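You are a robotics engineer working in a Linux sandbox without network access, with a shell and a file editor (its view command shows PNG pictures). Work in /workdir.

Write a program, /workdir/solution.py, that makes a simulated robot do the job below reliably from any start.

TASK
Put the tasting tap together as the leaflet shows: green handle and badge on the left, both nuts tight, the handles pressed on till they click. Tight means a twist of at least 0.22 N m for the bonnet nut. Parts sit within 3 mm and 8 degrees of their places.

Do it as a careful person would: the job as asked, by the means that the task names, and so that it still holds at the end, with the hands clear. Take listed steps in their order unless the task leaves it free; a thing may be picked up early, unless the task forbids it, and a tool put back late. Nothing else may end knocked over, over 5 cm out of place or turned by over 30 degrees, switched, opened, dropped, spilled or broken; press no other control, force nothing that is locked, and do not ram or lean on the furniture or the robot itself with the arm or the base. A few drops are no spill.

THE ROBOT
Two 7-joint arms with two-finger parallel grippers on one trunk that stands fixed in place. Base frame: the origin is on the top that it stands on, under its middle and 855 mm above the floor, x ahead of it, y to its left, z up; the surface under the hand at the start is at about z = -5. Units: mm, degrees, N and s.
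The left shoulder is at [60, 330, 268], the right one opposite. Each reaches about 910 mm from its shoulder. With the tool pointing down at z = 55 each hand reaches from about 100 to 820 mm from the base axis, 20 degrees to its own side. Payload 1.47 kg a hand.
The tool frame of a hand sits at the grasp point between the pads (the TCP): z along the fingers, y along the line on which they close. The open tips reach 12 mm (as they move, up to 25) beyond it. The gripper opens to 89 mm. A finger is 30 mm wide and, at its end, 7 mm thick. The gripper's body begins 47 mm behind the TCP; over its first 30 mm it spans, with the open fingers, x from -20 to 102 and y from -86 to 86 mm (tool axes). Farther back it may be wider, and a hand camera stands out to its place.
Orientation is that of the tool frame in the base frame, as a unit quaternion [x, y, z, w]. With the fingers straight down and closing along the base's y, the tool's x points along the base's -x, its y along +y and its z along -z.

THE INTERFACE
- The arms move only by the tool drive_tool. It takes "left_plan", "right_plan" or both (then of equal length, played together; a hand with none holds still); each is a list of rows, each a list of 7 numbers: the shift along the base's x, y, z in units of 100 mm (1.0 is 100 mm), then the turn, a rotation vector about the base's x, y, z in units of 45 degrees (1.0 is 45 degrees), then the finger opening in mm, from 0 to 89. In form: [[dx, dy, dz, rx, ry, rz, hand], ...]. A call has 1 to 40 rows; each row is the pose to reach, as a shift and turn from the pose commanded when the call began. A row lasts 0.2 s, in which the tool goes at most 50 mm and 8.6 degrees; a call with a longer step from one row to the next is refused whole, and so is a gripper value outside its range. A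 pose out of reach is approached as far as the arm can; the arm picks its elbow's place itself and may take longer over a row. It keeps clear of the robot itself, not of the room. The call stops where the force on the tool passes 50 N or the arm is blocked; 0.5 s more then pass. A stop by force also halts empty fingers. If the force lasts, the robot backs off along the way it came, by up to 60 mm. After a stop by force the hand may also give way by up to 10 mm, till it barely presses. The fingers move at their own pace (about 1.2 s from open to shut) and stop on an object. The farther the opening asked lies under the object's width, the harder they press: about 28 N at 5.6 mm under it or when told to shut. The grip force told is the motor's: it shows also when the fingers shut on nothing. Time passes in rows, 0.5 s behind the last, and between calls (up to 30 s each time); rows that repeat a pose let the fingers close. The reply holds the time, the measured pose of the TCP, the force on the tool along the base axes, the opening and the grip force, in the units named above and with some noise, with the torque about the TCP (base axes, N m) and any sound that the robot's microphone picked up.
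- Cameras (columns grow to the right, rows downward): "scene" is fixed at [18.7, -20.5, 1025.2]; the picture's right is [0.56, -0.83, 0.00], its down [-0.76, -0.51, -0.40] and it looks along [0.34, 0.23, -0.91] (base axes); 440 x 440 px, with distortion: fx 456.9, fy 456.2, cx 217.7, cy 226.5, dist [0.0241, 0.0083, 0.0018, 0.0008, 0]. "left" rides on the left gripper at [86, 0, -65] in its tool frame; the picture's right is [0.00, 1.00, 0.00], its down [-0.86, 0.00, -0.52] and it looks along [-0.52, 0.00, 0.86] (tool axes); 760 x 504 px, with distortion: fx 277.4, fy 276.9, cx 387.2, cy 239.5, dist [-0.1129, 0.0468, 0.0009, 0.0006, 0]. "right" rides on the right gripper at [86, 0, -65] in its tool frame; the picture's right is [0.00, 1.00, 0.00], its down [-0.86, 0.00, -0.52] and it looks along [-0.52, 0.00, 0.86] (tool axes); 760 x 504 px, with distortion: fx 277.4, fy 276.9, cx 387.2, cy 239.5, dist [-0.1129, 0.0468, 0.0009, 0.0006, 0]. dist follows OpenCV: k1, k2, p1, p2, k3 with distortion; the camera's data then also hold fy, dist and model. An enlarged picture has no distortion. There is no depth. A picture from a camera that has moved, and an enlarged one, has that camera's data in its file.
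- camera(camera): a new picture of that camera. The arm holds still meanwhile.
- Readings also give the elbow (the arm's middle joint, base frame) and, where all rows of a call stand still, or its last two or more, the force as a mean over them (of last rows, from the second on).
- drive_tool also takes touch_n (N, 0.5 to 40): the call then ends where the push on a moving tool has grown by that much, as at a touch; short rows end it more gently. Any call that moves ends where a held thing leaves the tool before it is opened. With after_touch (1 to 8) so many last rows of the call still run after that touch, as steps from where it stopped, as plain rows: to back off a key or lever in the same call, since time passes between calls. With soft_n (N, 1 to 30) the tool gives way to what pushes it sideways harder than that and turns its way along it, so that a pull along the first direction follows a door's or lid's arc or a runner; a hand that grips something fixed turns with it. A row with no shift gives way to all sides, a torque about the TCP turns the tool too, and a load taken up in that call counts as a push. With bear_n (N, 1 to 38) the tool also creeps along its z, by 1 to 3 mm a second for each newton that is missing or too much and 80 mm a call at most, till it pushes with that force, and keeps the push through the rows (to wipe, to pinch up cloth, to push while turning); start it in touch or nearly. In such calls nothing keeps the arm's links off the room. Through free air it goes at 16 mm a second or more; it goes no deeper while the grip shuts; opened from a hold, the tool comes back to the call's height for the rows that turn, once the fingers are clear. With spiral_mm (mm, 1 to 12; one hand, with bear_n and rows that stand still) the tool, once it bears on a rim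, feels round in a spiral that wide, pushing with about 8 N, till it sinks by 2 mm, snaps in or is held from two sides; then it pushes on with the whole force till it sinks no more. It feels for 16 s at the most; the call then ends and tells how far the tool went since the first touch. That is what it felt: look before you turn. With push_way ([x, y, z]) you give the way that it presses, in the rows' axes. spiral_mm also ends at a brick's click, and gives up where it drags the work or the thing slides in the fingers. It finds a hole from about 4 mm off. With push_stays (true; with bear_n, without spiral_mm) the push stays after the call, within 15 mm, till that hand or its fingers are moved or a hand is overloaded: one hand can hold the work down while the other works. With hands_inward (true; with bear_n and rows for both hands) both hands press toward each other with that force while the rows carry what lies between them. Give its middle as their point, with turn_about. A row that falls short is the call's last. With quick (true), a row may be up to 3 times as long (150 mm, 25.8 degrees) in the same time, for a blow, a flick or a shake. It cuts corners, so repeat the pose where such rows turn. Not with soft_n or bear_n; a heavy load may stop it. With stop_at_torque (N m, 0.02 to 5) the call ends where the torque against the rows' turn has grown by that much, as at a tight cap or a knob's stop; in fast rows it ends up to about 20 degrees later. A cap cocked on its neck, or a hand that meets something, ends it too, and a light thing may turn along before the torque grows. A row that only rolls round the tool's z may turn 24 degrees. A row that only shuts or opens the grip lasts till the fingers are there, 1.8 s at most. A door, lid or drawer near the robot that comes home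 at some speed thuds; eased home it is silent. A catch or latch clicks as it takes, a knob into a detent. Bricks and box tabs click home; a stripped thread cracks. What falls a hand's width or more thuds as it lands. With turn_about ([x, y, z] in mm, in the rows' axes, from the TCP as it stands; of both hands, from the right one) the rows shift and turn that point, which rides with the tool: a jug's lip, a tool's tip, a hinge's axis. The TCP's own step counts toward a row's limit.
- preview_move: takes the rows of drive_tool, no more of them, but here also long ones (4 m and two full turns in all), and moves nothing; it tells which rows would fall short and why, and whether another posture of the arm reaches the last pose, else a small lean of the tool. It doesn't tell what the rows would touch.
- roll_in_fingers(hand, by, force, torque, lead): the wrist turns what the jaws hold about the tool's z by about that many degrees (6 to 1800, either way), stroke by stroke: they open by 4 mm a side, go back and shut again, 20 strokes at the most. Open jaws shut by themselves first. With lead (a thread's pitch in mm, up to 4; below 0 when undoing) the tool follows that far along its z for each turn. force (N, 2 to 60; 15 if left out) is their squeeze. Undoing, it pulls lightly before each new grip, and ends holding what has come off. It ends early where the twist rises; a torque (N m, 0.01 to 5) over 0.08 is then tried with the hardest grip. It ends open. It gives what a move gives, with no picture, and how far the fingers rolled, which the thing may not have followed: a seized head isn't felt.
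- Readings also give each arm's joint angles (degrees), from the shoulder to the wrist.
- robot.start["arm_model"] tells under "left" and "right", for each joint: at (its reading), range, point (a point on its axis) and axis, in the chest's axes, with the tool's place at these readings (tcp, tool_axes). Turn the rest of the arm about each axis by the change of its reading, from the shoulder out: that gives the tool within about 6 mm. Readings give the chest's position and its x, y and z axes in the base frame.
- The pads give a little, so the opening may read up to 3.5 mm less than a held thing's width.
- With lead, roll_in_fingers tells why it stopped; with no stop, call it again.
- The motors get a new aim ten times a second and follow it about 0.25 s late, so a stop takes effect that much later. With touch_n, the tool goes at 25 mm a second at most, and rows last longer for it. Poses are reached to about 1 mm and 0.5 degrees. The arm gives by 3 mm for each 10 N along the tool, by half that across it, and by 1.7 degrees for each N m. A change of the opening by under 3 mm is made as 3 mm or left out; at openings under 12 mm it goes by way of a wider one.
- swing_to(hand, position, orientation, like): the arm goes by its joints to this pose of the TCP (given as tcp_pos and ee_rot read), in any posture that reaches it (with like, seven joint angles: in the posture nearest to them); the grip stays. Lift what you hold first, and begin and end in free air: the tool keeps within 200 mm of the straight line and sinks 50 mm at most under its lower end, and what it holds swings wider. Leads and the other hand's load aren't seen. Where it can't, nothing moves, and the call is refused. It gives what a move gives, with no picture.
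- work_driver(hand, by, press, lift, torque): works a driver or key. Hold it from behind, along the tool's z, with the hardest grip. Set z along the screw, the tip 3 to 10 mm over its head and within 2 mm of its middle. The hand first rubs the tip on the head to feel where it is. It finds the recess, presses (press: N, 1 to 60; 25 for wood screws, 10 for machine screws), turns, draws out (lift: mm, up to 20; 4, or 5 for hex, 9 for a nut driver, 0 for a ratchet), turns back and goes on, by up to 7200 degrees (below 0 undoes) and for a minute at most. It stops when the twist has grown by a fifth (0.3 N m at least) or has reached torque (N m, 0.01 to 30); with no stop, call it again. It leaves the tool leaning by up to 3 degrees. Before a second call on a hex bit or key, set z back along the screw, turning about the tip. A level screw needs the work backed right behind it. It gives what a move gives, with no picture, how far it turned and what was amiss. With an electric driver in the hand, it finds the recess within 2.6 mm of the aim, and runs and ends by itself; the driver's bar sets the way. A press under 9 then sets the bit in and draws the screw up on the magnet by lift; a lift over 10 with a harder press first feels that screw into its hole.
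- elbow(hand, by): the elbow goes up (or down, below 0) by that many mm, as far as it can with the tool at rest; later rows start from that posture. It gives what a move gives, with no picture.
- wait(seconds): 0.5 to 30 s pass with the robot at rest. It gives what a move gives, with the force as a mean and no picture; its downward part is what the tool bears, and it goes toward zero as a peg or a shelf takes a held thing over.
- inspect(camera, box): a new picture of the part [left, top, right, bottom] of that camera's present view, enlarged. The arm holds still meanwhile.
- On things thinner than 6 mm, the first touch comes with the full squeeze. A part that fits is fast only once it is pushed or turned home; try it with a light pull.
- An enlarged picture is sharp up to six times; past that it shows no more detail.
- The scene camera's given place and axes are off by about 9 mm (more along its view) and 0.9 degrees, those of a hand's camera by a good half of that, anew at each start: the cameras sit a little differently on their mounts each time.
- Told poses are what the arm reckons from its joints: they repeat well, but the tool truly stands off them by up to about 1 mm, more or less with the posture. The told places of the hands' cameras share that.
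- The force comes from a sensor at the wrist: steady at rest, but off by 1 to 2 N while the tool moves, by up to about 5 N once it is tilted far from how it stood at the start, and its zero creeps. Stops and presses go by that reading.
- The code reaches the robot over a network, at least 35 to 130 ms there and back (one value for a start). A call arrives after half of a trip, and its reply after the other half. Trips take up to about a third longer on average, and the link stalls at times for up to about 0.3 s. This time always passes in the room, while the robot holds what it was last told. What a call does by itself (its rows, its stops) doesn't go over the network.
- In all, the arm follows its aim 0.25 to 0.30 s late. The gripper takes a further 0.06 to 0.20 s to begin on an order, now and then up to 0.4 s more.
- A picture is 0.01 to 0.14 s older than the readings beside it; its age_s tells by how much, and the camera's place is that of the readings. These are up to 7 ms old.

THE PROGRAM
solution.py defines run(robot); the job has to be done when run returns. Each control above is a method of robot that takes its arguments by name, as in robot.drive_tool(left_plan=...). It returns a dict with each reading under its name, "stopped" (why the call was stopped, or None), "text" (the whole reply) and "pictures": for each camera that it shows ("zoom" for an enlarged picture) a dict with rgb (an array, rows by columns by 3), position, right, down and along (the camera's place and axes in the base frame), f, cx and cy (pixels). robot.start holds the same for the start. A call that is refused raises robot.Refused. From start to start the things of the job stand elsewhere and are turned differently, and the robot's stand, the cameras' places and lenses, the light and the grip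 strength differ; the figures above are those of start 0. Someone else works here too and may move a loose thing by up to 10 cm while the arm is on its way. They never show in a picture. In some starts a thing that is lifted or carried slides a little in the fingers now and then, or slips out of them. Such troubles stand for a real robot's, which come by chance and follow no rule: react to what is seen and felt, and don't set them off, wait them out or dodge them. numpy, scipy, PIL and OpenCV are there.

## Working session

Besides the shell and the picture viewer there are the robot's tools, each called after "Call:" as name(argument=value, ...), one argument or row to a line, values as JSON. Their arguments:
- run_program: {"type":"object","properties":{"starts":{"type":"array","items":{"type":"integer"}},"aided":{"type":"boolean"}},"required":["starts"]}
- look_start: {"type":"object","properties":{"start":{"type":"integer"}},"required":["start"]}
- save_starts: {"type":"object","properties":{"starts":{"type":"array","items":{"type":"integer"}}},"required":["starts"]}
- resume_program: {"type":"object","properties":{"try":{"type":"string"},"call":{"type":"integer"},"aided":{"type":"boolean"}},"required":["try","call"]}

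Start 0 reads:
time_s: 0.0
left_tcp_pos: [369.0, 541.0, 419.3]
left_ee_rot: [0.0, 1.0, 0.0, 0.0]
left_ft_force: [0.0, 0.0, 0.0]
left_ft_torque: [0.0, 0.0, 0.0]
left_width: 88.9
left_gripper_force: 0.1
left_joint angles: [-52.7, -18.1, 14.4, 103.1, 4.5, 94.4, 141.3]
left_elbow: [44.1, 288.0, 561.9]
right_tcp_pos: [462.2, 31.5, 342.4]
right_ee_rot: [0.001, 1.0, 0.0, 0.0]
right_ft_force: [0.0, 0.0, 0.0]
right_ft_torque: [0.0, 0.0, 0.0]
right_width: 88.9
right_gripper_force: 0.1
right_joint angles: [35.7, 13.0, 7.4, 82.1, -1.6, 85.0, -136.9]
right_elbow: [151.0, -255.9, 542.1]
chest position: [0.1, -0.1, 267.9]
chest axes: [[1.0, 0.0002, 0.0], [-0.0002, 1.0, 0.0], [0.0, 0.0, 1.0]]
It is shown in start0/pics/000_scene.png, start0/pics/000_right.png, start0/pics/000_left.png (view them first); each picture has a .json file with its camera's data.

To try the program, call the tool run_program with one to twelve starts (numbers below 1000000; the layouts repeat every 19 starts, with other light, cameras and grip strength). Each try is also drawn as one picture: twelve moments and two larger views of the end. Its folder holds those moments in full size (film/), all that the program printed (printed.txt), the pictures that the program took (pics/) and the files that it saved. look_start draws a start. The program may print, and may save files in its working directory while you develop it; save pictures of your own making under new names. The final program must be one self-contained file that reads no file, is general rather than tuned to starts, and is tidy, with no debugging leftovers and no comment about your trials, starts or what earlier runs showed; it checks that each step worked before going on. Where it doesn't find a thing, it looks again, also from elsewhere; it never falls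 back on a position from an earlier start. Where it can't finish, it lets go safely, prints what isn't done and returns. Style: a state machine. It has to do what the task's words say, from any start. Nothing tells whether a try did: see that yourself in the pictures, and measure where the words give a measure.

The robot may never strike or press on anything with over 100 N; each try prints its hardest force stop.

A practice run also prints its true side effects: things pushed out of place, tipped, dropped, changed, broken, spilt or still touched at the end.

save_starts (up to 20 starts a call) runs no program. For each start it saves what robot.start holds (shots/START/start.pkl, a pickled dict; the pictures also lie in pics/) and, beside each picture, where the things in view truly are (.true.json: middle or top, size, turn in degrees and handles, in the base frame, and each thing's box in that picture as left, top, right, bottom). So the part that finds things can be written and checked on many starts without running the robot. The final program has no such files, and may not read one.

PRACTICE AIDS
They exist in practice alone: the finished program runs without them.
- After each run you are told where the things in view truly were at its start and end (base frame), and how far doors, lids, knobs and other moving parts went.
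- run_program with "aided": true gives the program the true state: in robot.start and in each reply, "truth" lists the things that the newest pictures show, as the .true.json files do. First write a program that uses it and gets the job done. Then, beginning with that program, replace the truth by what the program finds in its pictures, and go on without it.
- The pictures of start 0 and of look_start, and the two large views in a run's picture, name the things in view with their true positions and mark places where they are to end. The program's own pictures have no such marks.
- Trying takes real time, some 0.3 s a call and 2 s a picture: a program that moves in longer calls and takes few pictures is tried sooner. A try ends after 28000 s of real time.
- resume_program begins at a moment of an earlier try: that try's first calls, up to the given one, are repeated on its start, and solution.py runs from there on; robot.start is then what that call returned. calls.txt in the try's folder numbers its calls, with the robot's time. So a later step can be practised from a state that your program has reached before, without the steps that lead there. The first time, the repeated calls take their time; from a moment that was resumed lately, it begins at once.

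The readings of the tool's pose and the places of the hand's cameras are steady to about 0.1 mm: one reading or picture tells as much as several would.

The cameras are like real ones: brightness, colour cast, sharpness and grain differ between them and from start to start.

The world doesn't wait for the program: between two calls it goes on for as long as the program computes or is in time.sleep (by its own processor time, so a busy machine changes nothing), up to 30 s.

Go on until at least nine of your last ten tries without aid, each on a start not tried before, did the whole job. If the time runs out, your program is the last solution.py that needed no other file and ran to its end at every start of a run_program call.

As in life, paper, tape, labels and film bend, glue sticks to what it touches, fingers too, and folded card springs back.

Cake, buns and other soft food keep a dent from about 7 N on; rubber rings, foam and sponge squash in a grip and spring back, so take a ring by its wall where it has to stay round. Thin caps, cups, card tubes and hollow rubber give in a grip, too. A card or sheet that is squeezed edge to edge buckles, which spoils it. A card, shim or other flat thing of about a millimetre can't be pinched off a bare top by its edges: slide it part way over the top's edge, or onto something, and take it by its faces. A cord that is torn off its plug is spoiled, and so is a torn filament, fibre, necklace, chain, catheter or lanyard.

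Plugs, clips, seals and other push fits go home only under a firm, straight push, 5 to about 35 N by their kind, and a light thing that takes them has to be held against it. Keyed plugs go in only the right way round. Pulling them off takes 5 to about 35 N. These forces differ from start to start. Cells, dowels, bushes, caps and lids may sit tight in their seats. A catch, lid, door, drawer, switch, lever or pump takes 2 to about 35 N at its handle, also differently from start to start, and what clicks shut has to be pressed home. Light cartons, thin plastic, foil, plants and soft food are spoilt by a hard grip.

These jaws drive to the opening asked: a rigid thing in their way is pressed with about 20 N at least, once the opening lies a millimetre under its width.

```bash
cd /workdir; ls -laR . | head -50; cat start0/pics/*.json
```

```text
.:
total 16
drwxr-xr-x  4 agent agent 4096 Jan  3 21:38 .
drwxr-xr-x 22 root  root  4096 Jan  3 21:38 ..
drwxr-xr-x  2 agent agent 4096 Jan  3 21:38 pics
drwxr-xr-x  3 agent agent 4096 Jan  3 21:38 start0

./pics:
total 8
drwxr-xr-x 2 agent agent 4096 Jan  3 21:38 .
drwxr-xr-x 4 agent agent 4096 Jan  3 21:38 ..

./start0:
total 12
drwxr-xr-x 3 agent agent 4096 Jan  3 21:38 .
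drwxr-xr-x 4 agent agent 4096 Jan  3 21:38 ..
drwxr-xr-x 2 agent agent 4096 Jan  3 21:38 pics

./start0/pics:
total 1224
drwxr-xr-x 2 agent agent   4096 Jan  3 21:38 .
drwxr-xr-x 3 agent agent   4096 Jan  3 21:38 ..
-rw-r--r-- 1 agent agent    272 Jan  1  1970 000_left.json
-rw-r--r-- 1 agent agent 427622 Jan  1  1970 000_left.png
-rw-r--r-- 1 agent agent    268 Jan  1  1970 000_right.json
-rw-r--r-- 1 agent agent 495891 Jan  1  1970 000_right.png
-rw-r--r-- 1 agent agent    271 Jan  1  1970 000_scene.json
-rw-r--r-- 1 agent agent 299720 Jan  1  1970 000_scene.png
{"position": [283.3, 540.7, 483.8], "right": [-0.0003, 1.0, -0.0003], "down": [0.8557, 0.0004, 0.5174], "along": [0.5174, -0.0001, -0.8557], "f": 277.4, "cx": 387.2, "cy": 239.5, "fy": 276.9, "dist": [-0.1129, 0.0468, 0.0009, 0.0006, 0], "model": "radial", "age_s": 0.108}{"position": [376.0, 32.5, 406.8], "right": [0.0015, 1.0, 0.0012], "down": [0.8559, -0.002, 0.5171], "along": [0.5171, 0.0003, -0.8559], "f": 277.4, "cx": 387.2, "cy": 239.5, "fy": 276.9, "dist": [-0.1129, 0.0468, 0.0009, 0.0006, 0], "model": "radial", "age_s": 0.114}{"position": [18.7, -20.5, 1025.2], "right": [0.5567, -0.8307, 0.0], "down": [-0.7599, -0.5092, -0.4042], "along": [0.3358, 0.225, -0.9147], "f": 456.9, "cx": 217.7, "cy": 226.5, "fy": 456.2, "dist": [0.0241, 0.0083, 0.0018, 0.0008, 0], "model": "radial", "age_s": 0.126}
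```

View /workdir/start0/pics/000_scene.png

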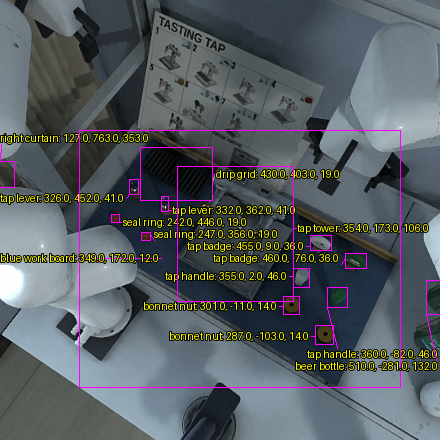

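View /workdir/start0/pics/000_right.png

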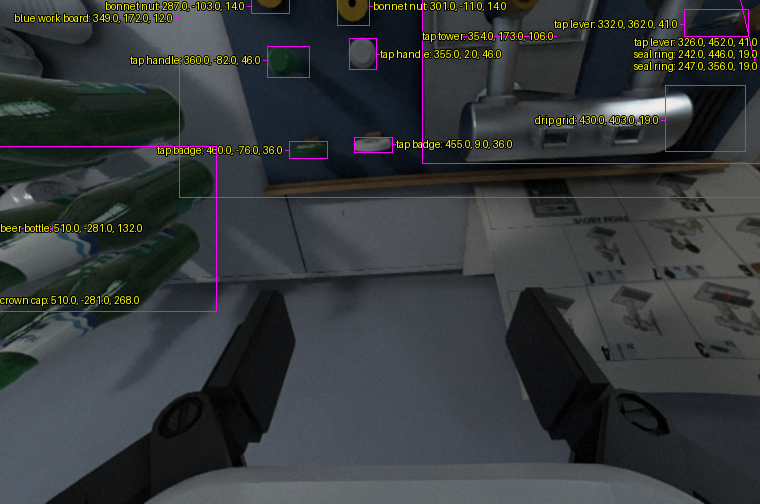

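View /workdir/start0/pics/000_left.png

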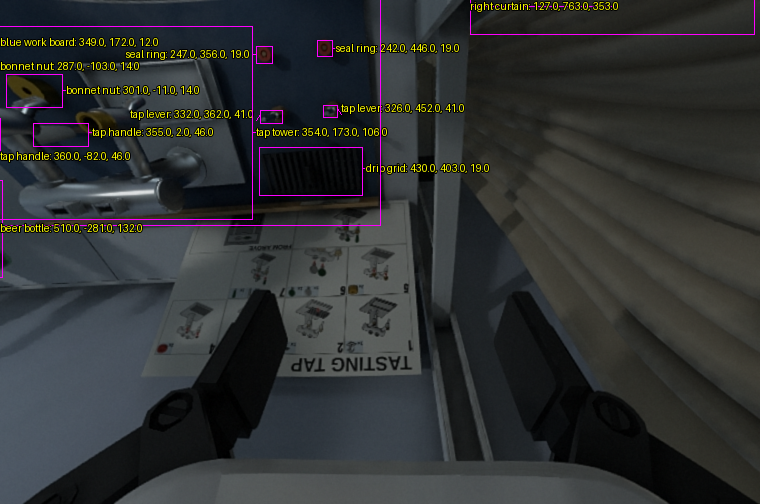

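Call:
save_starts(
  starts=[0,1,2,3,4,5,6,7,8,9,10,11,12,13,14,15,16,17,18],
)

```text
shots/0: start.pkl, pics/000_scene.true.json, pics/000_right.true.json, pics/000_left.true.json
shots/1: start.pkl, pics/000_scene.true.json, pics/000_right.true.json, pics/000_left.true.json
shots/2: start.pkl, pics/000_scene.true.json, pics/000_right.true.json, pics/000_left.true.json
shots/3: start.pkl, pics/000_scene.true.json, pics/000_right.true.json, pics/000_left.true.json
shots/4: start.pkl, pics/000_scene.true.json, pics/000_right.true.json, pics/000_left.true.json
shots/5: start.pkl, pics/000_scene.true.json, pics/000_right.true.json, pics/000_left.true.json
shots/6: start.pkl, pics/000_scene.true.json, pics/000_right.true.json, pics/000_left.true.json
shots/7: start.pkl, pics/000_scene.true.json, pics/000_right.true.json, pics/000_left.true.json
shots/8: start.pkl, pics/000_scene.true.json, pics/000_right.true.json, pics/000_left.true.json
shots/9: start.pkl, pics/000_scene.true.json, pics/000_right.true.json, pics/000_left.true.json
shots/10: start.pkl, pics/000_scene.true.json, pics/000_right.true.json, pics/000_left.true.json
shots/11: start.pkl, pics/000_scene.true.json, pics/000_right.true.json, pics/000_left.true.json
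shots/12: start.pkl, pics/000_scene.true.json, pics/000_right.true.json, pics/000_left.true.json
shots/13: start.pkl, pics/000_scene.true.json, pics/000_right.true.json, pics/000_left.true.json
shots/14: start.pkl, pics/000_scene.true.json, pics/000_right.true.json, pics/000_left.true.json
shots/15: start.pkl, pics/000_scene.true.json, pics/000_right.true.json, pics/000_left.true.json
shots/16: start.pkl, pics/000_scene.true.json, pics/000_right.true.json, pics/000_left.true.json
shots/17: start.pkl, pics/000_scene.true.json, pics/000_right.true.json, pics/000_left.true.json
shots/18: start.pkl, pics/000_scene.true.json, pics/000_right.true.json, pics/000_left.true.json
```

Call:
look_start(
  start=1,
)

```text
time_s: 0.0
left_tcp_pos: [391.9, 493.9, 331.2]
left_ee_rot: [0.0, 1.0, 0.0, 0.0]
left_ft_force: [0.0, 0.0, 0.0]
left_ft_torque: [0.0, 0.0, 0.0]
left_width: 88.9
left_gripper_force: 0.0
left_joint angles: [-58.6, -24.0, 26.0, 120.7, 10.4, 81.2, 143.7]
left_elbow: [40.1, 253.1, 554.9]
right_tcp_pos: [391.7, 7.3, 379.4]
right_ee_rot: [0.0, 1.0, 0.0, 0.0]
right_ft_force: [0.0, 0.0, 0.0]
right_ft_torque: [0.0, 0.0, 0.0]
right_width: 88.9
right_gripper_force: 0.0
right_joint angles: [40.5, -0.1, 4.9, 92.2, 0.0, 87.9, -134.5]
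right_elbow: [96.1, -293.1, 560.9]
chest position: [-0.0, 0.3, 267.7]
chest axes: [[1.0, -0.0001, 0.0], [0.0001, 1.0, 0.0], [0.0, 0.0, 1.0]]
pictures: runs/002_start1/pics/000_scene.png, runs/002_start1/pics/000_right.png, runs/002_start1/pics/000_left.png
```

```bash
cd /workdir; cat shots/0/pics/000_scene.true.json; echo; python3 -c "
import pickle
d=pickle.load(open('shots/0/start.pkl','rb'))
for k,v in d.items():
    if k=='pictures':
        for c,p in v.items(): print(c,{a:(b if a!='rgb' else b.shape) for a,b in p.items()})
    else: print(k,v)
"; nproc; free -g; python3 -V; pip list 2>/dev/null
```

```text
{"time_s": 0.0, "things": [{"name": "drip grid", "centre": [430.0, 403.0, 19.0], "size": [168.0, 74.0, 30.0], "yaw": -86.0, "tilt": 0, "foot_top_z": [4.0, 34.0], "box": [140, 147, 212, 200]}, {"name": "tap lever", "centre": [326.0, 452.0, 41.0], "size": [13.0, 13.0, 75.0], "yaw": -86.0, "tilt": 0, "foot_top_z": [4.0, 79.0], "box": [129, 179, 138, 194]}, {"name": "seal ring", "centre": [242.0, 446.0, 19.0], "size": [20.0, 19.0, 6.0], "yaw": -86.0, "tilt": 0, "foot_top_z": [16.0, 22.0], "box": [111, 214, 119, 222]}, {"name": "tap badge", "centre": [460.0, -76.0, 36.0], "size": [47.0, 8.0, 64.0], "yaw": -86.0, "tilt": 0, "foot_top_z": [4.0, 68.0], "box": [345, 253, 366, 268]}, {"name": "tap lever", "centre": [332.0, 362.0, 41.0], "size": [13.0, 13.0, 75.0], "yaw": -86.0, "tilt": 0, "foot_top_z": [4.0, 79.0], "box": [161, 196, 168, 211]}, {"name": "seal ring", "centre": [247.0, 356.0, 19.0], "size": [20.0, 19.0, 6.0], "yaw": -86.0, "tilt": 0, "foot_top_z": [16.0, 22.0], "box": [141, 232, 150, 240]}, {"name": "tap badge", "centre": [455.0, 9.0, 36.0], "size": [47.0, 8.0, 64.0], "yaw": -86.0, "tilt": 0, "foot_top_z": [4.0, 68.0], "box": [310, 235, 331, 250]}, {"name":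 "bonnet nut", "centre": [301.0, -11.0, 14.0], "size": [35.0, 34.0, 20.0], "yaw": -118.0, "tilt": 0, "foot_top_z": [4.0, 24.0], "box": [283, 296, 299, 314]}, {"name": "tap handle", "centre": [360.0, -82.0, 46.0], "size": [27.0, 27.0, 84.0], "yaw": -86.0, "tilt": 0, "foot_top_z": [4.0, 88.0], "box": [327, 287, 347, 307]}, {"name": "bonnet nut", "centre": [287.0, -103.0, 14.0], "size": [35.0, 34.0, 20.0], "yaw": -176.0, "tilt": 0, "foot_top_z": [4.0, 24.0], "box": [315, 325, 333, 344]}, {"name": "tap handle", "centre": [355.0, 2.0, 46.0], "size": [27.0, 27.0, 84.0], "yaw": -86.0, "tilt": 0, "foot_top_z": [4.0, 88.0], "box": [293, 268, 309, 287]}, {"name": "tap tower", "centre": [354.0, 173.0, 106.0], "size": [200.0, 200.0, 204.0], "yaw": -86.0, "tilt": 0, "foot_top_z": [4.0, 208.0], "box": [177, 166, 293, 301]}, {"name": "crown cap", "centre": [510.0, -281.0, 268.0], "size": [31.0, 29.0, 6.0], "yaw": -48.0, "tilt": 0, "foot_top_z": [265.0, 271.0]}, {"name": "right curtain", "centre": [127.0, 763.0, 353.0], "handles": [[64.0, 758.0, 425.0]], "moves": "slides", "axis": [1.0, 0.06, 0.0], "now": 644.6, "shut_open": [0.0, 806.0], "box": [-11, 161, 14, 187]}, {"name": "blue work board", "centre": [349.0, 172.0, 12.0], "size": [680.0, 320.0, 35.0], "yaw": -86.0, "tilt": 0, "foot_top_z": [-5.0, 30.0], "box": [79, 130, 400, 387]}, {"name": "beer bottle", "centre": [510.0, -281.0, 132.0], "size": [73.0, 73.0, 275.0], "yaw": -48.0, "tilt": 0, "foot_top_z": [-5.0, 269.0], "box": [426, 280, 447, 314]}]}
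stopped None
text time_s: 0.0
left_tcp_pos: [369.0, 541.0, 419.3]
left_ee_rot: [0.0, 1.0, 0.0, 0.0]
left_ft_force: [0.0, 0.0, 0.0]
left_ft_torque: [0.0, 0.0, 0.0]
left_width: 88.9
left_gripper_force: 0.1
left_joint angles: [-52.7, -18.1, 14.4, 103.1, 4.5, 94.4, 141.3]
left_elbow: [44.1, 288.0, 561.9]
right_tcp_pos: [462.2, 31.5, 342.4]
right_ee_rot: [0.001, 1.0, 0.0, 0.0]
right_ft_force: [0.0, 0.0, 0.0]
right_ft_torque: [0.0, 0.0, 0.0]
right_width: 88.9
right_gripper_force: 0.1
right_joint angles: [35.7, 13.0, 7.4, 82.1, -1.6, 85.0, -136.9]
right_elbow: [151.0, -255.9, 542.1]
chest position: [0.1, -0.1, 267.9]
chest axes: [[1.0, 0.0002, 0.0], [-0.0002, 1.0, 0.0], [0.0, 0.0, 1.0]]
time_s 0.0
left_tcp_pos [369.0, 541.0, 419.3]
left_ee_rot [0.0, 1.0, 0.0, 0.0]
left_ft_force [0.0, 0.0, 0.0]
left_ft_torque [0.0, 0.0, 0.0]
left_width 88.9
left_gripper_force 0.1
left_joint angles [-52.7, -18.1, 14.4, 103.1, 4.5, 94.4, 141.3]
left_elbow [44.1, 288.0, 561.9]
right_tcp_pos [462.2, 31.5, 342.4]
right_ee_rot [0.001, 1.0, 0.0, 0.0]
right_ft_force [0.0, 0.0, 0.0]
right_ft_torque [0.0, 0.0, 0.0]
right_width 88.9
right_gripper_force 0.1
right_joint angles [35.7, 13.0, 7.4, 82.1, -1.6, 85.0, -136.9]
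right_elbow [151.0, -255.9, 542.1]
chest position [0.1, -0.1, 267.9]
chest axes [[1.0, 0.0002, 0.0], [-0.0002, 1.0, 0.0], [0.0, 0.0, 1.0]]
scene {'position': array([  18.7,  -20.5, 1025.2]), 'right': array([ 0.5567, -0.8307,  0.    ]), 'down': array([-0.7599, -0.5092, -0.4042]), 'along': array([ 0.3358,  0.225 , -0.9147]), 'f': 456.9, 'cx': 217.7, 'cy': 226.5, 'fy': 456.2, 'dist': array([0.0241, 0.0083, 0.0018, 0.0008, 0.    ]), 'model': 'radial', 'age_s': 0.126, 'rgb': (440, 440, 3)}
right {'position': array([376. ,  32.5, 406.8]), 'right': array([0.0015, 1.    , 0.0012]), 'down': array([ 0.8559, -0.002 ,  0.5171]), 'along': array([ 5.171e-01,  3.000e-04, -8.559e-01]), 'f': 277.4, 'cx': 387.2, 'cy': 239.5, 'fy': 276.9, 'dist': array([-0.1129,  0.0468,  0.0009,  0.0006,  0.    ]), 'model': 'radial', 'age_s': 0.114, 'rgb': (504, 760, 3)}
left {'position': array([283.3, 540.7, 483.8]), 'right': array([-3.e-04,  1.e+00, -3.e-04]), 'down': array([8.557e-01, 4.000e-04, 5.174e-01]), 'along': array([ 5.174e-01, -1.000e-04, -8.557e-01]), 'f': 277.4, 'cx': 387.2, 'cy': 239.5, 'fy': 276.9, 'dist': array([-0.1129,  0.0468,  0.0009,  0.0006,  0.    ]), 'model': 'radial', 'age_s': 0.108, 'rgb': (504, 760, 3)}
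arm_model {'left': {'at': [-52.74, -18.11, 14.35, 103.1, 4.46, 94.45, 141.3], 'range': [[-175.0, 175.0], [-116.0, 118.0], [-175.0, 175.0], [-3.0, 181.0], [-175.0, 175.0], [-95.0, 178.0], [-175.0, 175.0]], 'point': [[60.0, 330.0, 0.0], [60.0, 330.0, 0.0], [4.9, 257.5, 278.5], [44.5, 288.1, 294.3], [309.9, 493.3, 398.0], [309.9, 493.3, 398.0], [369.3, 540.8, 301.0]], 'axis': [[0.0, 0.0, -1.0], [-0.7959, 0.6054, 0.0], [0.1882, 0.2474, -0.9505], [-0.6284, 0.7741, 0.0771], [-0.7778, -0.6237, -0.0778], [-0.6256, 0.7802, -0.0004], [-0.0005, 0.0002, 1.0]], 'slides': [False, False, False, False, False, False, False], 'tcp': [369.3, 540.8, 151.2], 'tool_axes': [[-1.0, -0.0003, -0.0005], [-0.0003, 1.0, -0.0002], [0.0005, -0.0002, -1.0]]}, 'right': {'at': [35.7, 12.98, 7.41, 82.11, -1.63, 84.98, -136.87], 'range': [[-175.0, 175.0], [-116.0, 118.0], [-175.0, 175.0], [-3.0, 181.0], [-175.0, 175.0], [-95.0, 178.0], [-175.0, 175.0]], 'point': [[60.0, -330.0, 0.0], [60.0, -330.0, 0.0], [113.4, -291.6, 285.5], [150.7, -256.5, 273.9], [406.4, -20.6, 321.3], [406.4, -20.6, 321.3], [462.0, 31.4, 224.3]], 'axis': [[0.0, 0.0, 1.0], [-0.5835, 0.8121, 0.0], [0.1824, 0.131, 0.9745], [-0.6807, 0.732, 0.029], [0.7278, 0.6802, -0.0869], [-0.6828, 0.7306, 0.0006], [0.0, 0.0008, -1.0]], 'slides': [False, False, False, False, False, False, False], 'tcp': [462.0, 31.5, 74.5], 'tool_axes': [[-1.0, 0.0013, 0.0], [0.0013, 1.0, 0.0008], [0.0, 0.0008, -1.0]]}}
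2
               total        used        free      shared  buff/cache   available
Mem:               3           0           3           0           0           3
Swap:              0           0           0
Python 3.13.15
```

View /workdir/runs/002_start1/pics/000_scene.png

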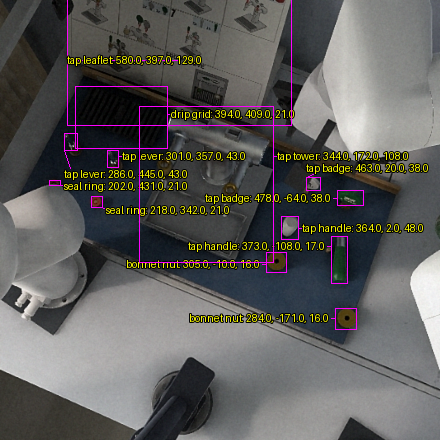

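```bash
cd /workdir; cat > tab.py <<'E'
import json,numpy as np,pickle
for s in range(19):
    T={}
    for c in ['scene','left','right']:
        for t in json.load(open(f'shots/{s}/pics/000_{c}.true.json'))['things']:
            T[(t['name'],tuple(t['centre']))]=t
    d=pickle.load(open(f'shots/{s}/start.pkl','rb'))
    tw=[t for t in T.values() if t['name']=='tap tower'][0]
    print('== start',s,'tower',tw['centre'],tw['size'],tw['yaw'],tw['foot_top_z'],'L',d['left_tcp_pos'],'R',d['right_tcp_pos'],'cam',d['pictures']['scene']['position'],d['pictures']['scene']['f'])
    a=np.radians(tw['yaw']+90);R=np.array([[np.cos(a),np.sin(a)],[-np.sin(a),np.cos(a)]])
    for k in sorted(T):
        t=T[k]
        if t['name']=='tap tower':continue
        p=R@(np.array(t['centre'][:2])-tw['centre'][:2])
        print('   ',t['name'],np.round(p),t.get('size'),'yaw',None if 'yaw' not in t else t['yaw']-tw['yaw'],'tilt',t.get('tilt'),None if 'foot_top_z' not in t else np.array(t['foot_top_z'])-tw['foot_top_z'][0])
E
python3 tab.py
```

```text
== start 0 tower [354.0, 173.0, 106.0] [200.0, 200.0, 204.0] -86.0 [4.0, 208.0] L [369.0, 541.0, 419.3] R [462.2, 31.5, 342.4] cam [  18.7  -20.5 1025.2] 456.9
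    beer bottle [ 124. -464.] [73.0, 73.0, 275.0] yaw 38.0 tilt 0 [ -9. 265.]
    blue work board [-5. -1.] [680.0, 320.0, 35.0] yaw 0.0 tilt 0 [-9. 26.]
    bonnet nut [ -86. -271.] [35.0, 34.0, 20.0] yaw -90.0 tilt 0 [ 0. 20.]
    bonnet nut [ -66. -180.] [35.0, 34.0, 20.0] yaw -32.0 tilt 0 [ 0. 20.]
    crown cap [ 124. -464.] [31.0, 29.0, 6.0] yaw 38.0 tilt 0 [261. 267.]
    drip grid [ 92. 224.] [168.0, 74.0, 30.0] yaw 0.0 tilt 0 [ 0. 30.]
    right curtain [-185.  604.] None yaw None tilt None None
    seal ring [-93. 280.] [20.0, 19.0, 6.0] yaw 0.0 tilt 0 [12. 18.]
    seal ring [-94. 190.] [20.0, 19.0, 6.0] yaw 0.0 tilt 0 [12. 18.]
    tap badge [  89. -171.] [47.0, 8.0, 64.0] yaw 0.0 tilt 0 [ 0. 64.]
    tap badge [  88. -256.] [47.0, 8.0, 64.0] yaw 0.0 tilt 0 [ 0. 64.]
    tap handle [ -11. -171.] [27.0, 27.0, 84.0] yaw 0.0 tilt 0 [ 0. 84.]
    tap handle [ -12. -255.] [27.0, 27.0, 84.0] yaw 0.0 tilt 0 [ 0. 84.]
    tap lever [ -8. 280.] [13.0, 13.0, 75.0] yaw 0.0 tilt 0 [ 0. 75.]
    tap lever [ -9. 190.] [13.0, 13.0, 75.0] yaw 0.0 tilt 0 [ 0. 75.]
== start 1 tower [344.0, 172.0, 108.0] [200.0, 200.0, 204.0] -80.0 [6.0, 210.0] L [391.9, 493.9, 331.2] R [391.7, 7.3, 379.4] cam [  63.8  -28.6 1086.3] 565.9
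    beer bottle [  30. -471.] [73.0, 73.0, 275.0] yaw 14.0 tilt 0 [ -9. 265.]
    bonnet nut [-119. -327.] [35.0, 34.0, 20.0] yaw -42.0 tilt 0 [ 0. 20.]
    bonnet nut [ -70. -172.] [35.0, 34.0, 20.0] yaw -22.0 tilt 0 [ 0. 20.]
    crown cap [  30. -471.] [31.0, 29.0, 6.0] yaw 14.0 tilt 0 [261. 267.]
    crown cap [ 128. -463.] [31.0, 29.0, 6.0] yaw 38.0 tilt 0 [261. 267.]
    drip grid [ 90. 225.] [168.0, 74.0, 30.0] yaw 0.0 tilt 0 [ 0. 30.]
    seal ring [-95. 280.] [20.0, 19.0, 6.0] yaw 0.0 tilt 0 [12. 18.]
    seal ring [-95. 189.] [20.0, 19.0, 6.0] yaw 0.0 tilt 0 [12. 18.]
    tap badge [  91. -170.] [47.0, 8.0, 64.0] yaw 0.0 tilt 0 [ 0. 64.]
    tap badge [  91. -256.] [47.0, 8.0, 64.0] yaw 0.0 tilt 0 [ 0. 64.]
    tap handle [ -10. -171.] [27.0, 27.0, 84.0] yaw 0.0 tilt 0 [ 0. 84.]
    tap handle [ -20. -281.] [27.0, 27.0, 84.0] yaw 107.0 tilt 86 [-5. 27.]
    tap leaflet [271. 181.] [420.0, 193.0, 265.0] yaw 1.0 tilt 0 [ -9. 256.]
    tap lever [-10. 279.] [13.0, 13.0, 75.0] yaw 0.0 tilt 0 [ 0. 75.]
    tap lever [-10. 190.] [13.0, 13.0, 75.0] yaw 0.0 tilt 0 [ 0. 75.]
== start 2 tower [294.0, 88.0, 107.0] [200.0, 200.0, 204.0] -89.0 [5.0, 209.0] L [352.2, 300.4, 374.2] R [456.6, -76.2, 383.6] cam [ -99.6 -107.5 1060.2] 574.4
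    beer bottle [ 123. -463.] [73.0, 73.0, 275.0] yaw 38.0 tilt 0 [ -9. 266.]
    bonnet nut [ -85. -352.] [35.0, 34.0, 20.0] yaw -87.0 tilt 20 [-9. 22.]
    bonnet nut [ -76. -149.] [35.0, 34.0, 20.0] yaw 211.0 tilt 0 [ 0. 20.]
    crown cap [ 123. -463.] [31.0, 29.0, 6.0] yaw 38.0 tilt 0 [261. 268.]
    crown cap [ 229. -535.] [31.0, 29.0, 6.0] yaw 12.0 tilt 0 [261. 268.]
    drip grid [ 91. 224.] [168.0, 74.0, 30.0] yaw 0.0 tilt 0 [ 0. 30.]
    seal ring [-93. 281.] [20.0, 19.0, 6.0] yaw 0.0 tilt 0 [12. 18.]
    seal ring [-94. 191.] [20.0, 19.0, 6.0] yaw 0.0 tilt 0 [12. 18.]
    tap badge [  89. -171.] [47.0, 8.0, 64.0] yaw 0.0 tilt 0 [ 0. 65.]
    tap badge [  89. -256.] [47.0, 8.0, 64.0] yaw 0.0 tilt 0 [ 0. 65.]
    tap handle [  25. -157.] [27.0, 27.0, 84.0] yaw 66.0 tilt 87 [-9. 33.]
    tap handle [  30. -246.] [27.0, 27.0, 84.0] yaw 123.0 tilt 86 [-8. 32.]
    tap leaflet [256. 184.] [420.0, 193.0, 265.0] yaw 0.0 tilt 0 [ -9. 257.]
    tap lever [ -8. 280.] [13.0, 13.0, 75.0] yaw 0.0 tilt 0 [ 0. 75.]
    tap lever [ -9. 190.] [13.0, 13.0, 75.0] yaw 0.0 tilt 0 [ 0. 75.]
== start 3 tower [364.0, 108.0, 108.0] [200.0, 200.0, 204.0] -77.0 [6.0, 210.0] L [325.4, 329.0, 410.9] R [461.3, -34.3, 383.6] cam [   93.7 -1031.4   711.5] 599.7
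    blue work board [-5.  0.] [680.0, 320.0, 35.0] yaw 0.0 tilt 0 [-9. 26.]
    bonnet nut [-106. -170.] [35.0, 34.0, 20.0] yaw 0.0 tilt 0 [ 0. 20.]
    bonnet nut [ -84. -274.] [35.0, 34.0, 20.0] yaw 179.0 tilt 0 [ 0. 20.]
    crown cap [  27. -471.] [31.0, 29.0, 6.0] yaw 14.0 tilt 0 [261. 268.]
    crown cap [ 125. -464.] [31.0, 29.0, 6.0] yaw 38.0 tilt 0 [261. 268.]
    drip grid [ 91. 224.] [168.0, 74.0, 30.0] yaw 0.0 tilt 0 [ 0. 30.]
    seal ring [-93. 280.] [20.0, 19.0, 6.0] yaw 0.0 tilt 0 [12. 18.]
    seal ring [-94. 190.] [20.0, 19.0, 6.0] yaw 0.0 tilt 0 [12. 18.]
    tap badge [  90. -171.] [47.0, 8.0, 64.0] yaw 0.0 tilt 0 [ 0. 65.]
    tap badge [  89. -256.] [47.0, 8.0, 64.0] yaw 0.0 tilt 0 [ 0. 65.]
    tap handle [ -11. -170.] [27.0, 27.0, 84.0] yaw 0.0 tilt 0 [ 0. 84.]
    tap handle [ -16. -290.] [27.0, 27.0, 84.0] yaw -12.0 tilt 86 [-7. 30.]
    tap leaflet [268. 181.] [420.0, 193.0, 265.0] yaw -1.0 tilt 0 [ -9. 257.]
    tap lever [ -8. 280.] [13.0, 13.0, 75.0] yaw 0.0 tilt 0 [ 0. 75.]
    tap lever [-10. 190.] [13.0, 13.0, 75.0] yaw 0.0 tilt 0 [ 0. 75.]
== start 4 tower [392.0, 73.0, 101.0] [200.0, 200.0, 204.0] -87.0 [-1.0, 203.0] L [361.5, 289.1, 358.8] R [376.5, -108.8, 395.2] cam [  44.8 -111.5 1049.6] 548.2
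    bonnet nut [-105. -170.] [35.0, 34.0, 20.0] yaw 0.0 tilt 0 [ 0. 20.]
    bonnet nut [ -45. -345.] [35.0, 34.0, 20.0] yaw -77.0 tilt 31 [-10.  28.]
    crown cap [  28. -471.] [31.0, 29.0, 6.0] yaw 14.0 tilt 0 [261. 268.]
    crown cap [ 126. -463.] [31.0, 29.0, 6.0] yaw 38.0 tilt 0 [261. 268.]
    drip grid [ 91. 225.] [168.0, 74.0, 30.0] yaw 0.0 tilt 0 [ 0. 30.]
    right curtain [-188.  604.] None yaw None tilt None None
    seal ring [-94. 280.] [20.0, 19.0, 6.0] yaw 0.0 tilt 0 [12. 18.]
    seal ring [-94. 190.] [20.0, 19.0, 6.0] yaw 0.0 tilt 0 [12. 18.]
    tap badge [  90. -170.] [47.0, 8.0, 64.0] yaw 0.0 tilt 0 [ 0. 65.]
    tap badge [  90. -255.] [47.0, 8.0, 64.0] yaw 0.0 tilt 0 [ 0. 65.]
    tap handle [ -10. -170.] [27.0, 27.0, 84.0] yaw 0.0 tilt 0 [ 0. 84.]
    tap handle [  -9. -255.] [27.0, 27.0, 84.0] yaw 0.0 tilt 0 [ 0. 84.]
    tap leaflet [270. 140.] [420.0, 193.0, 265.0] yaw 1.0 tilt 0 [ -9. 257.]
    tap lever [ -9. 280.] [13.0, 13.0, 75.0] yaw 0.0 tilt 0 [ 0. 75.]
    tap lever [-10. 190.] [13.0, 13.0, 75.0] yaw 0.0 tilt 0 [ 0. 75.]
== start 5 tower [367.0, 77.0, 102.0] [200.0, 200.0, 204.0] -82.0 [0.0, 204.0] L [377.8, 267.9, 344.5] R [384.3, -77.0, 381.0] cam [  86.4 -130.6 1054.7] 572.6
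    blue work board [-5. -0.] [680.0, 320.0, 35.0] yaw 0.0 tilt 0 [-9. 26.]
    bonnet nut [ -97. -146.] [35.0, 34.0, 20.0] yaw 110.0 tilt 0 [ 0. 20.]
    bonnet nut [ -74. -287.] [35.0, 34.0, 20.0] yaw -16.0 tilt 0 [ 0. 20.]
    crown cap [  31. -471.] [31.0, 29.0, 6.0] yaw 14.0 tilt 0 [261. 268.]
    crown cap [ 129. -462.] [31.0, 29.0, 6.0] yaw 38.0 tilt 0 [261. 268.]
    drip grid [ 89. 225.] [168.0, 74.0, 30.0] yaw 0.0 tilt 0 [ 0. 30.]
    seal ring [-96. 279.] [20.0, 19.0, 6.0] yaw 0.0 tilt 0 [12. 18.]
    seal ring [-96. 189.] [20.0, 19.0, 6.0] yaw 0.0 tilt 0 [12. 18.]
    tap badge [  91. -170.] [47.0, 8.0, 64.0] yaw 0.0 tilt 0 [ 0. 65.]
    tap badge [  91. -255.] [47.0, 8.0, 64.0] yaw 0.0 tilt 0 [ 0. 65.]
    tap handle [ -18. -238.] [27.0, 27.0, 84.0] yaw 97.0 tilt 86 [-4. 28.]
    tap handle [  -9. -170.] [27.0, 27.0, 84.0] yaw 0.0 tilt 0 [ 0. 84.]
    tap leaflet [267. 152.] [420.0, 193.0, 265.0] yaw -3.0 tilt 0 [ -9. 256.]
    tap lever [-11. 279.] [13.0, 13.0, 75.0] yaw 0.0 tilt 0 [ 0. 75.]
    tap lever [-11. 189.] [13.0, 13.0, 75.0] yaw 0.0 tilt 0 [ 0. 75.]
== start 6 tower [371.0, 78.0, 106.0] [200.0, 200.0, 204.0] -81.0 [4.0, 208.0] L [497.0, 445.4, 346.1] R [319.2, -24.5, 395.9] cam [ -30.    20.1 1055.3] 489.2
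    blue work board [-4. -0.] [680.0, 320.0, 35.0] yaw 0.0 tilt 0 [-9. 26.]
    bonnet nut [ -74. -177.] [35.0, 34.0, 20.0] yaw -87.0 tilt 0 [ 0. 20.]
    bonnet nut [ -63. -334.] [35.0, 34.0, 20.0] yaw 207.0 tilt 0 [ 0. 20.]
    crown cap [  30. -470.] [31.0, 29.0, 6.0] yaw 14.0 tilt 0 [262. 268.]
    crown cap [ 128. -463.] [31.0, 29.0, 6.0] yaw 38.0 tilt 0 [262. 268.]
    drip grid [ 90. 226.] [168.0, 74.0, 30.0] yaw 0.0 tilt 0 [ 0. 30.]
    seal ring [-95. 280.] [20.0, 19.0, 6.0] yaw 0.0 tilt 0 [12. 18.]
    seal ring [-94. 190.] [20.0, 19.0, 6.0] yaw 0.0 tilt 0 [12. 18.]
    tap badge [  91. -169.] [47.0, 8.0, 64.0] yaw 0.0 tilt 0 [ 0. 65.]
    tap badge [  91. -254.] [47.0, 8.0, 64.0] yaw 0.0 tilt 0 [ 0. 65.]
    tap handle [  -9. -170.] [27.0, 27.0, 84.0] yaw 0.0 tilt 0 [ 0. 84.]
    tap handle [  -9. -255.] [27.0, 27.0, 84.0] yaw 0.0 tilt 0 [ 0. 84.]
    tap leaflet [269. 166.] [420.0, 193.0, 265.0] yaw -2.0 tilt 0 [ -9. 257.]
    tap lever [-10. 280.] [13.0, 13.0, 75.0] yaw 0.0 tilt 0 [ 0. 75.]
    tap lever [-10. 190.] [13.0, 13.0, 75.0] yaw 0.0 tilt 0 [ 0. 75.]Traceback (most recent call last):
  File "/workdir/tab.py", line 8, in <module>
    tw=[t for t in T.values() if t['name']=='tap tower'][0]
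       ~~~~~~~~~~~~~~~~~~~~~~~~~~~~~~~~~~~~~~~~~~~~~~~~~^^^
IndexError: list index out of range
```

```bash
cd /workdir; cat > tab.py <<'E'
import json,numpy as np,pickle,sys
for s in map(int,sys.argv[1:]):
    T={}
    for c in ['scene','left','right']:
        for t in json.load(open(f'shots/{s}/pics/000_{c}.true.json'))['things']:
            T[(t['name'],tuple(t['centre']))]=t
    d=pickle.load(open(f'shots/{s}/start.pkl','rb'))
    tw=[t for t in T.values() if t['name']=='tap tower']
    if not tw:
        print('== start',s,'no tower',[(k) for k in T]); continue
    tw=tw[0]
    print('== start',s,'tower',tw['centre'],tw['size'],tw['yaw'],'L',d['left_tcp_pos'],'R',d['right_tcp_pos'],'cam',d['pictures']['scene']['position'],d['pictures']['scene']['f'])
    a=np.radians(tw['yaw']+90);R=np.array([[np.cos(a),np.sin(a)],[-np.sin(a),np.cos(a)]])
    o=''
    for k in sorted(T):
        t=T[k]
        if t['name']=='tap tower':continue
        p=R@(np.array(t['centre'][:2])-tw['centre'][:2])
        if t['name'] in('bonnet nut','tap handle') or t.get('tilt'):
            print('   ',t['name'],np.round(p),t.get('size'),'yaw',None if 'yaw' not in t else t['yaw']-tw['yaw'],'tilt',t.get('tilt'),None if 'foot_top_z' not in t else np.array(t['foot_top_z'])-tw['foot_top_z'][0])
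        else: o+=f" {t['name'].split()[-1]}({p[0]:.0f},{p[1]:.0f},{t.get('yaw',0)-tw['yaw']:.0f})"
    print('   ',o)
E
python3 tab.py 7 8 9 10 11 12 13 14 15 16 17 18
python3 -c "
from PIL import Image
import pickle
W=Image.new('RGB',(440*4,440*3))
for s in range(12):
    d=pickle.load(open(f'shots/{s}/start.pkl','rb'))
    W.paste(Image.fromarray(d['pictures']['scene']['rgb']),(s%4*440,s//4*440))
W.save('pics/m1.png')
"
```

```text
== start 7 no tower [('drip grid', (381.0, 452.0, 15.0)), ('tap lever', (273.0, 490.0, 37.0)), ('seal ring', (190.0, 476.0, 15.0)), ('tap badge', (459.0, -22.0, 32.0)), ('tap lever', (288.0, 401.0, 37.0)), ('seal ring', (204.0, 387.0, 15.0)), ('tap badge', (445.0, 62.0, 32.0)), ('bonnet nut', (273.0, 60.0, 10.0)), ('tap handle', (357.0, -61.0, 11.0)), ('bonnet nut', (295.0, -94.0, 10.0)), ('tap handle', (365.0, 72.0, 11.0)), ('crown cap', (433.0, -245.0, 264.0)), ('crown cap', (482.0, -373.0, 264.0)), ('ring pull', (330.0, -314.0, 154.0)), ('ring pull', (324.0, -413.0, 154.0)), ('crown cap', (528.0, -221.0, 264.0))]
== start 8 tower [402.0, 30.0, 109.0] [200.0, 200.0, 204.0] -96.0 L [350.2, 174.6, 394.2] R [372.8, -117.4, 373.3] cam [-83.1  -1.3 784.4] 181.1
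    bonnet nut [ -78. -277.] [35.0, 34.0, 20.0] yaw 78.0 tilt 0 [ 0. 20.]
    bonnet nut [ -86. -165.] [35.0, 34.0, 20.0] yaw 165.0 tilt 0 [ 0. 20.]
    tap handle [  19. -274.] [27.0, 27.0, 84.0] yaw 185.0 tilt 86 [-5. 28.]
    tap handle [  24. -169.] [27.0, 27.0, 84.0] yaw 207.0 tilt 86 [-5. 28.]
     bottle(31,-471,14) board(-5,-1,0) cap(31,-471,14) cap(129,-463,38) grid(89,226,0) ring(-96,189,0) ring(-97,279,0) badge(91,-255,0) badge(91,-169,0) lever(-11,190,0) lever(-11,279,0)
== start 9 tower [333.0, 25.0, 111.0] [200.0, 200.0, 204.0] -97.0 L [344.2, 187.4, 405.5] R [381.8, -87.0, 419.5] cam [-88.7  -2.6 778.9] 183.2
    bonnet nut [ -98. -318.] [35.0, 34.0, 20.0] yaw -13.0 tilt 0 [ 0. 20.]
    bonnet nut [-106. -169.] [35.0, 34.0, 20.0] yaw 0.0 tilt 0 [ 0. 20.]
    tap handle [  -3. -142.] [27.0, 27.0, 84.0] yaw 115.0 tilt 86 [-5. 28.]
    tap handle [  26. -270.] [27.0, 27.0, 84.0] yaw 105.0 tilt 86 [-5. 28.]
     board(-5,0,0) cap(26,-471,14) cap(123,-463,38) grid(91,225,0) ring(-94,191,0) ring(-94,281,0) badge(89,-255,0) badge(88,-170,0) leaflet(256,184,0) lever(-9,190,0) lever(-9,280,0)
== start 10 tower [403.0, 96.0, 108.0] [200.0, 200.0, 204.0] -90.0 L [370.6, 276.8, 363.2] R [388.1, -51.4, 316.7] cam [  24.2 -691.5  529.4] 599.7
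    bonnet nut [-114. -271.] [35.0, 34.0, 20.0] yaw -14.0 tilt 0 [ 0. 20.]
    bonnet nut [-110. -154.] [35.0, 34.0, 20.0] yaw 171.0 tilt 0 [ 0. 20.]
    tap handle [ -31. -149.] [27.0, 27.0, 84.0] yaw 185.0 tilt 86 [-4. 28.]
    tap handle [ -16. -280.] [27.0, 27.0, 84.0] yaw 34.0 tilt 86 [-4. 28.]
     bottle(26,-471,14) board(-5,0,0) cap(26,-471,14) cap(124,-463,38) grid(91,225,0) ring(-94,190,0) ring(-94,280,0) badge(89,-255,0) badge(89,-170,0) lever(-9,190,0) lever(-9,280,0)
== start 11 tower [379.0, 87.0, 102.0] [200.0, 200.0, 204.0] -83.0 L [353.6, 298.4, 350.4] R [456.6, -76.5, 385.8] cam [  99.3 -817.3  501.5] 593.3
    bonnet nut [-105. -169.] [35.0, 34.0, 20.0] yaw 0.0 tilt 0 [ 0. 20.]
    bonnet nut [ -35. -309.] [35.0, 34.0, 20.0] yaw 43.0 tilt 0 [ 0. 20.]
    tap handle [ -10. -170.] [27.0, 27.0, 84.0] yaw 0.0 tilt 0 [ 0. 84.]
    tap handle [  58. -359.] [27.0, 27.0, 84.0] yaw 60.0 tilt 78 [-15.  32.]
     board(-4,-1,0) cap(28,-471,14) cap(125,-464,38) grid(91,225,0) ring(-94,280,0) ring(-94,190,0) badge(90,-170,0) badge(89,-256,0) leaflet(265,167,-2) lever(-9,280,0) lever(-9,190,0)
== start 12 tower [339.0, 40.0, 107.0] [200.0, 200.0, 204.0] -97.0 L [352.3, 171.3, 333.8] R [379.1, -96.4, 398.3] cam [-88.6  -3.7 779.1] 190.6
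    bonnet nut [-105. -170.] [35.0, 34.0, 20.0] yaw 0.0 tilt 0 [ 0. 20.]
    bonnet nut [ -34. -351.] [35.0, 34.0, 20.0] yaw 158.0 tilt 21 [-10.  25.]
    tap handle [ -10. -255.] [27.0, 27.0, 84.0] yaw 0.0 tilt 0 [ 0. 84.]
    tap handle [ -10. -170.] [27.0, 27.0, 84.0] yaw 0.0 tilt 0 [ 0. 84.]
     board(-5,0,0) cap(29,-471,14) cap(126,-463,38) grid(90,225,0) ring(-95,190,0) ring(-95,281,0) badge(90,-255,0) badge(90,-170,0) leaflet(268,182,-2) lever(-9,190,0) lever(-9,280,0)
== start 13 tower [372.0, -53.0, 104.0] [200.0, 200.0, 204.0] -105.0 L [363.6, 147.5, 346.6] R [434.4, -240.8, 331.1] cam [-288.3 -346.9  784.3] 595.6
    bonnet nut [ -82. -253.] [35.0, 34.0, 20.0] yaw -23.0 tilt 0 [ 0. 20.]
    bonnet nut [-105. -170.] [35.0, 34.0, 20.0] yaw 0.0 tilt 0 [ 0. 20.]
    tap handle [  -9. -255.] [27.0, 27.0, 84.0] yaw 0.0 tilt 0 [ 0. 84.]
    tap handle [  -9. -170.] [27.0, 27.0, 84.0] yaw 0.0 tilt 0 [ 0. 84.]
     packet(-185,470,0) bottle(30,-470,14) bottle(127,-463,38) board(-5,-0,0) grid(90,225,0) ring(-95,190,0) ring(-96,280,0) badge(91,-254,0) badge(90,-169,0) lever(-10,190,0) lever(-10,280,0)
== start 14 tower [353.0, -29.0, 109.0] [200.0, 200.0, 204.0] -102.0 L [372.6, 119.9, 400.1] R [342.7, -189.5, 365.3] cam [ -53.6 -127.6 1024. ] 554.0
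    bonnet nut [ -70. -289.] [35.0, 34.0, 20.0] yaw 0.0 tilt 0 [ 0. 20.]
    bonnet nut [ -71. -177.] [35.0, 34.0, 20.0] yaw 240.0 tilt 0 [ 0. 20.]
    tap handle [  -8. -255.] [27.0, 27.0, 84.0] yaw 0.0 tilt 0 [ 0. 84.]
    tap handle [  -9. -171.] [27.0, 27.0, 84.0] yaw 0.0 tilt 0 [ 0. 84.]
     bottle(32,-471,14) board(-5,-0,0) cap(32,-471,14) cap(129,-462,38) grid(89,225,0) ring(-96,189,0) ring(-96,279,0) badge(92,-254,0) badge(91,-170,0) lever(-11,190,0) lever(-11,280,0)
== start 15 tower [329.0, 93.0, 108.0] [200.0, 200.0, 204.0] -85.0 L [302.2, 248.6, 414.7] R [385.2, -66.8, 331.7] cam [ -38.4 -115.9 1102.4] 567.4
    bonnet nut [ -79. -313.] [35.0, 34.0, 20.0] yaw 16.0 tilt 0 [ 0. 20.]
    bonnet nut [ -62. -152.] [35.0, 34.0, 20.0] yaw 236.0 tilt 0 [ 0. 20.]
    tap handle [   6. -158.] [27.0, 27.0, 84.0] yaw 11.0 tilt 86 [-5. 28.]
    tap handle [  66. -412.] [27.0, 27.0, 84.0] yaw 187.0 tilt 86 [-18.  23.]
     bottle(32,-471,14) board(-5,-1,0) cap(32,-471,14) cap(130,-462,38) grid(88,225,0) ring(-97,279,0) ring(-96,189,0) badge(92,-170,0) badge(92,-255,0) lever(-12,279,0) lever(-12,190,0)
== start 16 tower [336.0, 65.0, 104.0] [200.0, 200.0, 204.0] -92.0 L [318.0, 228.9, 390.4] R [456.2, -77.1, 376.2] cam [ -61.8  -31.5 1028.8] 525.5
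    bonnet nut [-121. -161.] [35.0, 34.0, 20.0] yaw 267.0 tilt 0 [ 0. 20.]
    bonnet nut [-105. -255.] [35.0, 34.0, 20.0] yaw 0.0 tilt 0 [ 0. 20.]
    tap handle [ -10. -256.] [27.0, 27.0, 84.0] yaw 0.0 tilt 0 [ 0. 84.]
    tap handle [ -10. -170.] [27.0, 27.0, 84.0] yaw 0.0 tilt 0 [ 0. 84.]
     board(-5,-0,0) cap(126,-463,38) cap(233,-533,12) grid(90,225,0) ring(-95,190,0) ring(-95,280,0) badge(90,-255,0) badge(90,-170,0) leaflet(269,159,-2) lever(-11,190,0) lever(-10,280,0)
== start 17 tower [372.0, 78.0, 109.0] [200.0, 200.0, 204.0] -85.0 L [378.6, 265.6, 350.2] R [390.6, -27.2, 423.2] cam [  14.7   71.8 1040.9] 488.5
    bonnet nut [-104. -171.] [35.0, 34.0, 20.0] yaw 0.0 tilt 0 [ 0. 20.]
    bonnet nut [-103. -331.] [35.0, 34.0, 20.0] yaw 90.0 tilt 0 [ 0. 20.]
    tap handle [  -9. -170.] [27.0, 27.0, 84.0] yaw 0.0 tilt 0 [ 0. 84.]
    tap handle [ -15. -273.] [27.0, 27.0, 84.0] yaw 67.0 tilt 86 [-5. 27.]
     board(-5,0,0) cap(31,-471,14) cap(129,-462,38) grid(89,226,0) ring(-96,279,0) ring(-96,190,0) badge(92,-170,0) badge(92,-254,0) leaflet(270,109,0) lever(-12,280,0) lever(-10,191,0)
== start 18 tower [344.0, 169.0, 108.0] [200.0, 200.0, 204.0] -79.0 L [379.7, 516.5, 352.2] R [316.7, 44.5, 380.8] cam [  57.9 -718.4  442.2] 599.7
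    bonnet nut [ -67. -172.] [35.0, 34.0, 20.0] yaw 71.0 tilt 0 [ 0. 20.]
    bonnet nut [ -72. -337.] [35.0, 34.0, 20.0] yaw 142.0 tilt 0 [ 0. 20.]
    tap handle [ -10. -170.] [27.0, 27.0, 84.0] yaw 0.0 tilt 0 [ 0. 84.]
    tap handle [  66. -324.] [27.0, 27.0, 84.0] yaw -57.0 tilt 86 [-5. 28.]
     board(-5,-0,0) cap(31,-472,14) grid(90,225,0) curtain(-191,602,79) ring(-96,280,0) ring(-96,190,0) badge(90,-170,0) badge(91,-255,0) leaflet(254,186,0) lever(-11,279,0) lever(-11,190,0)
```

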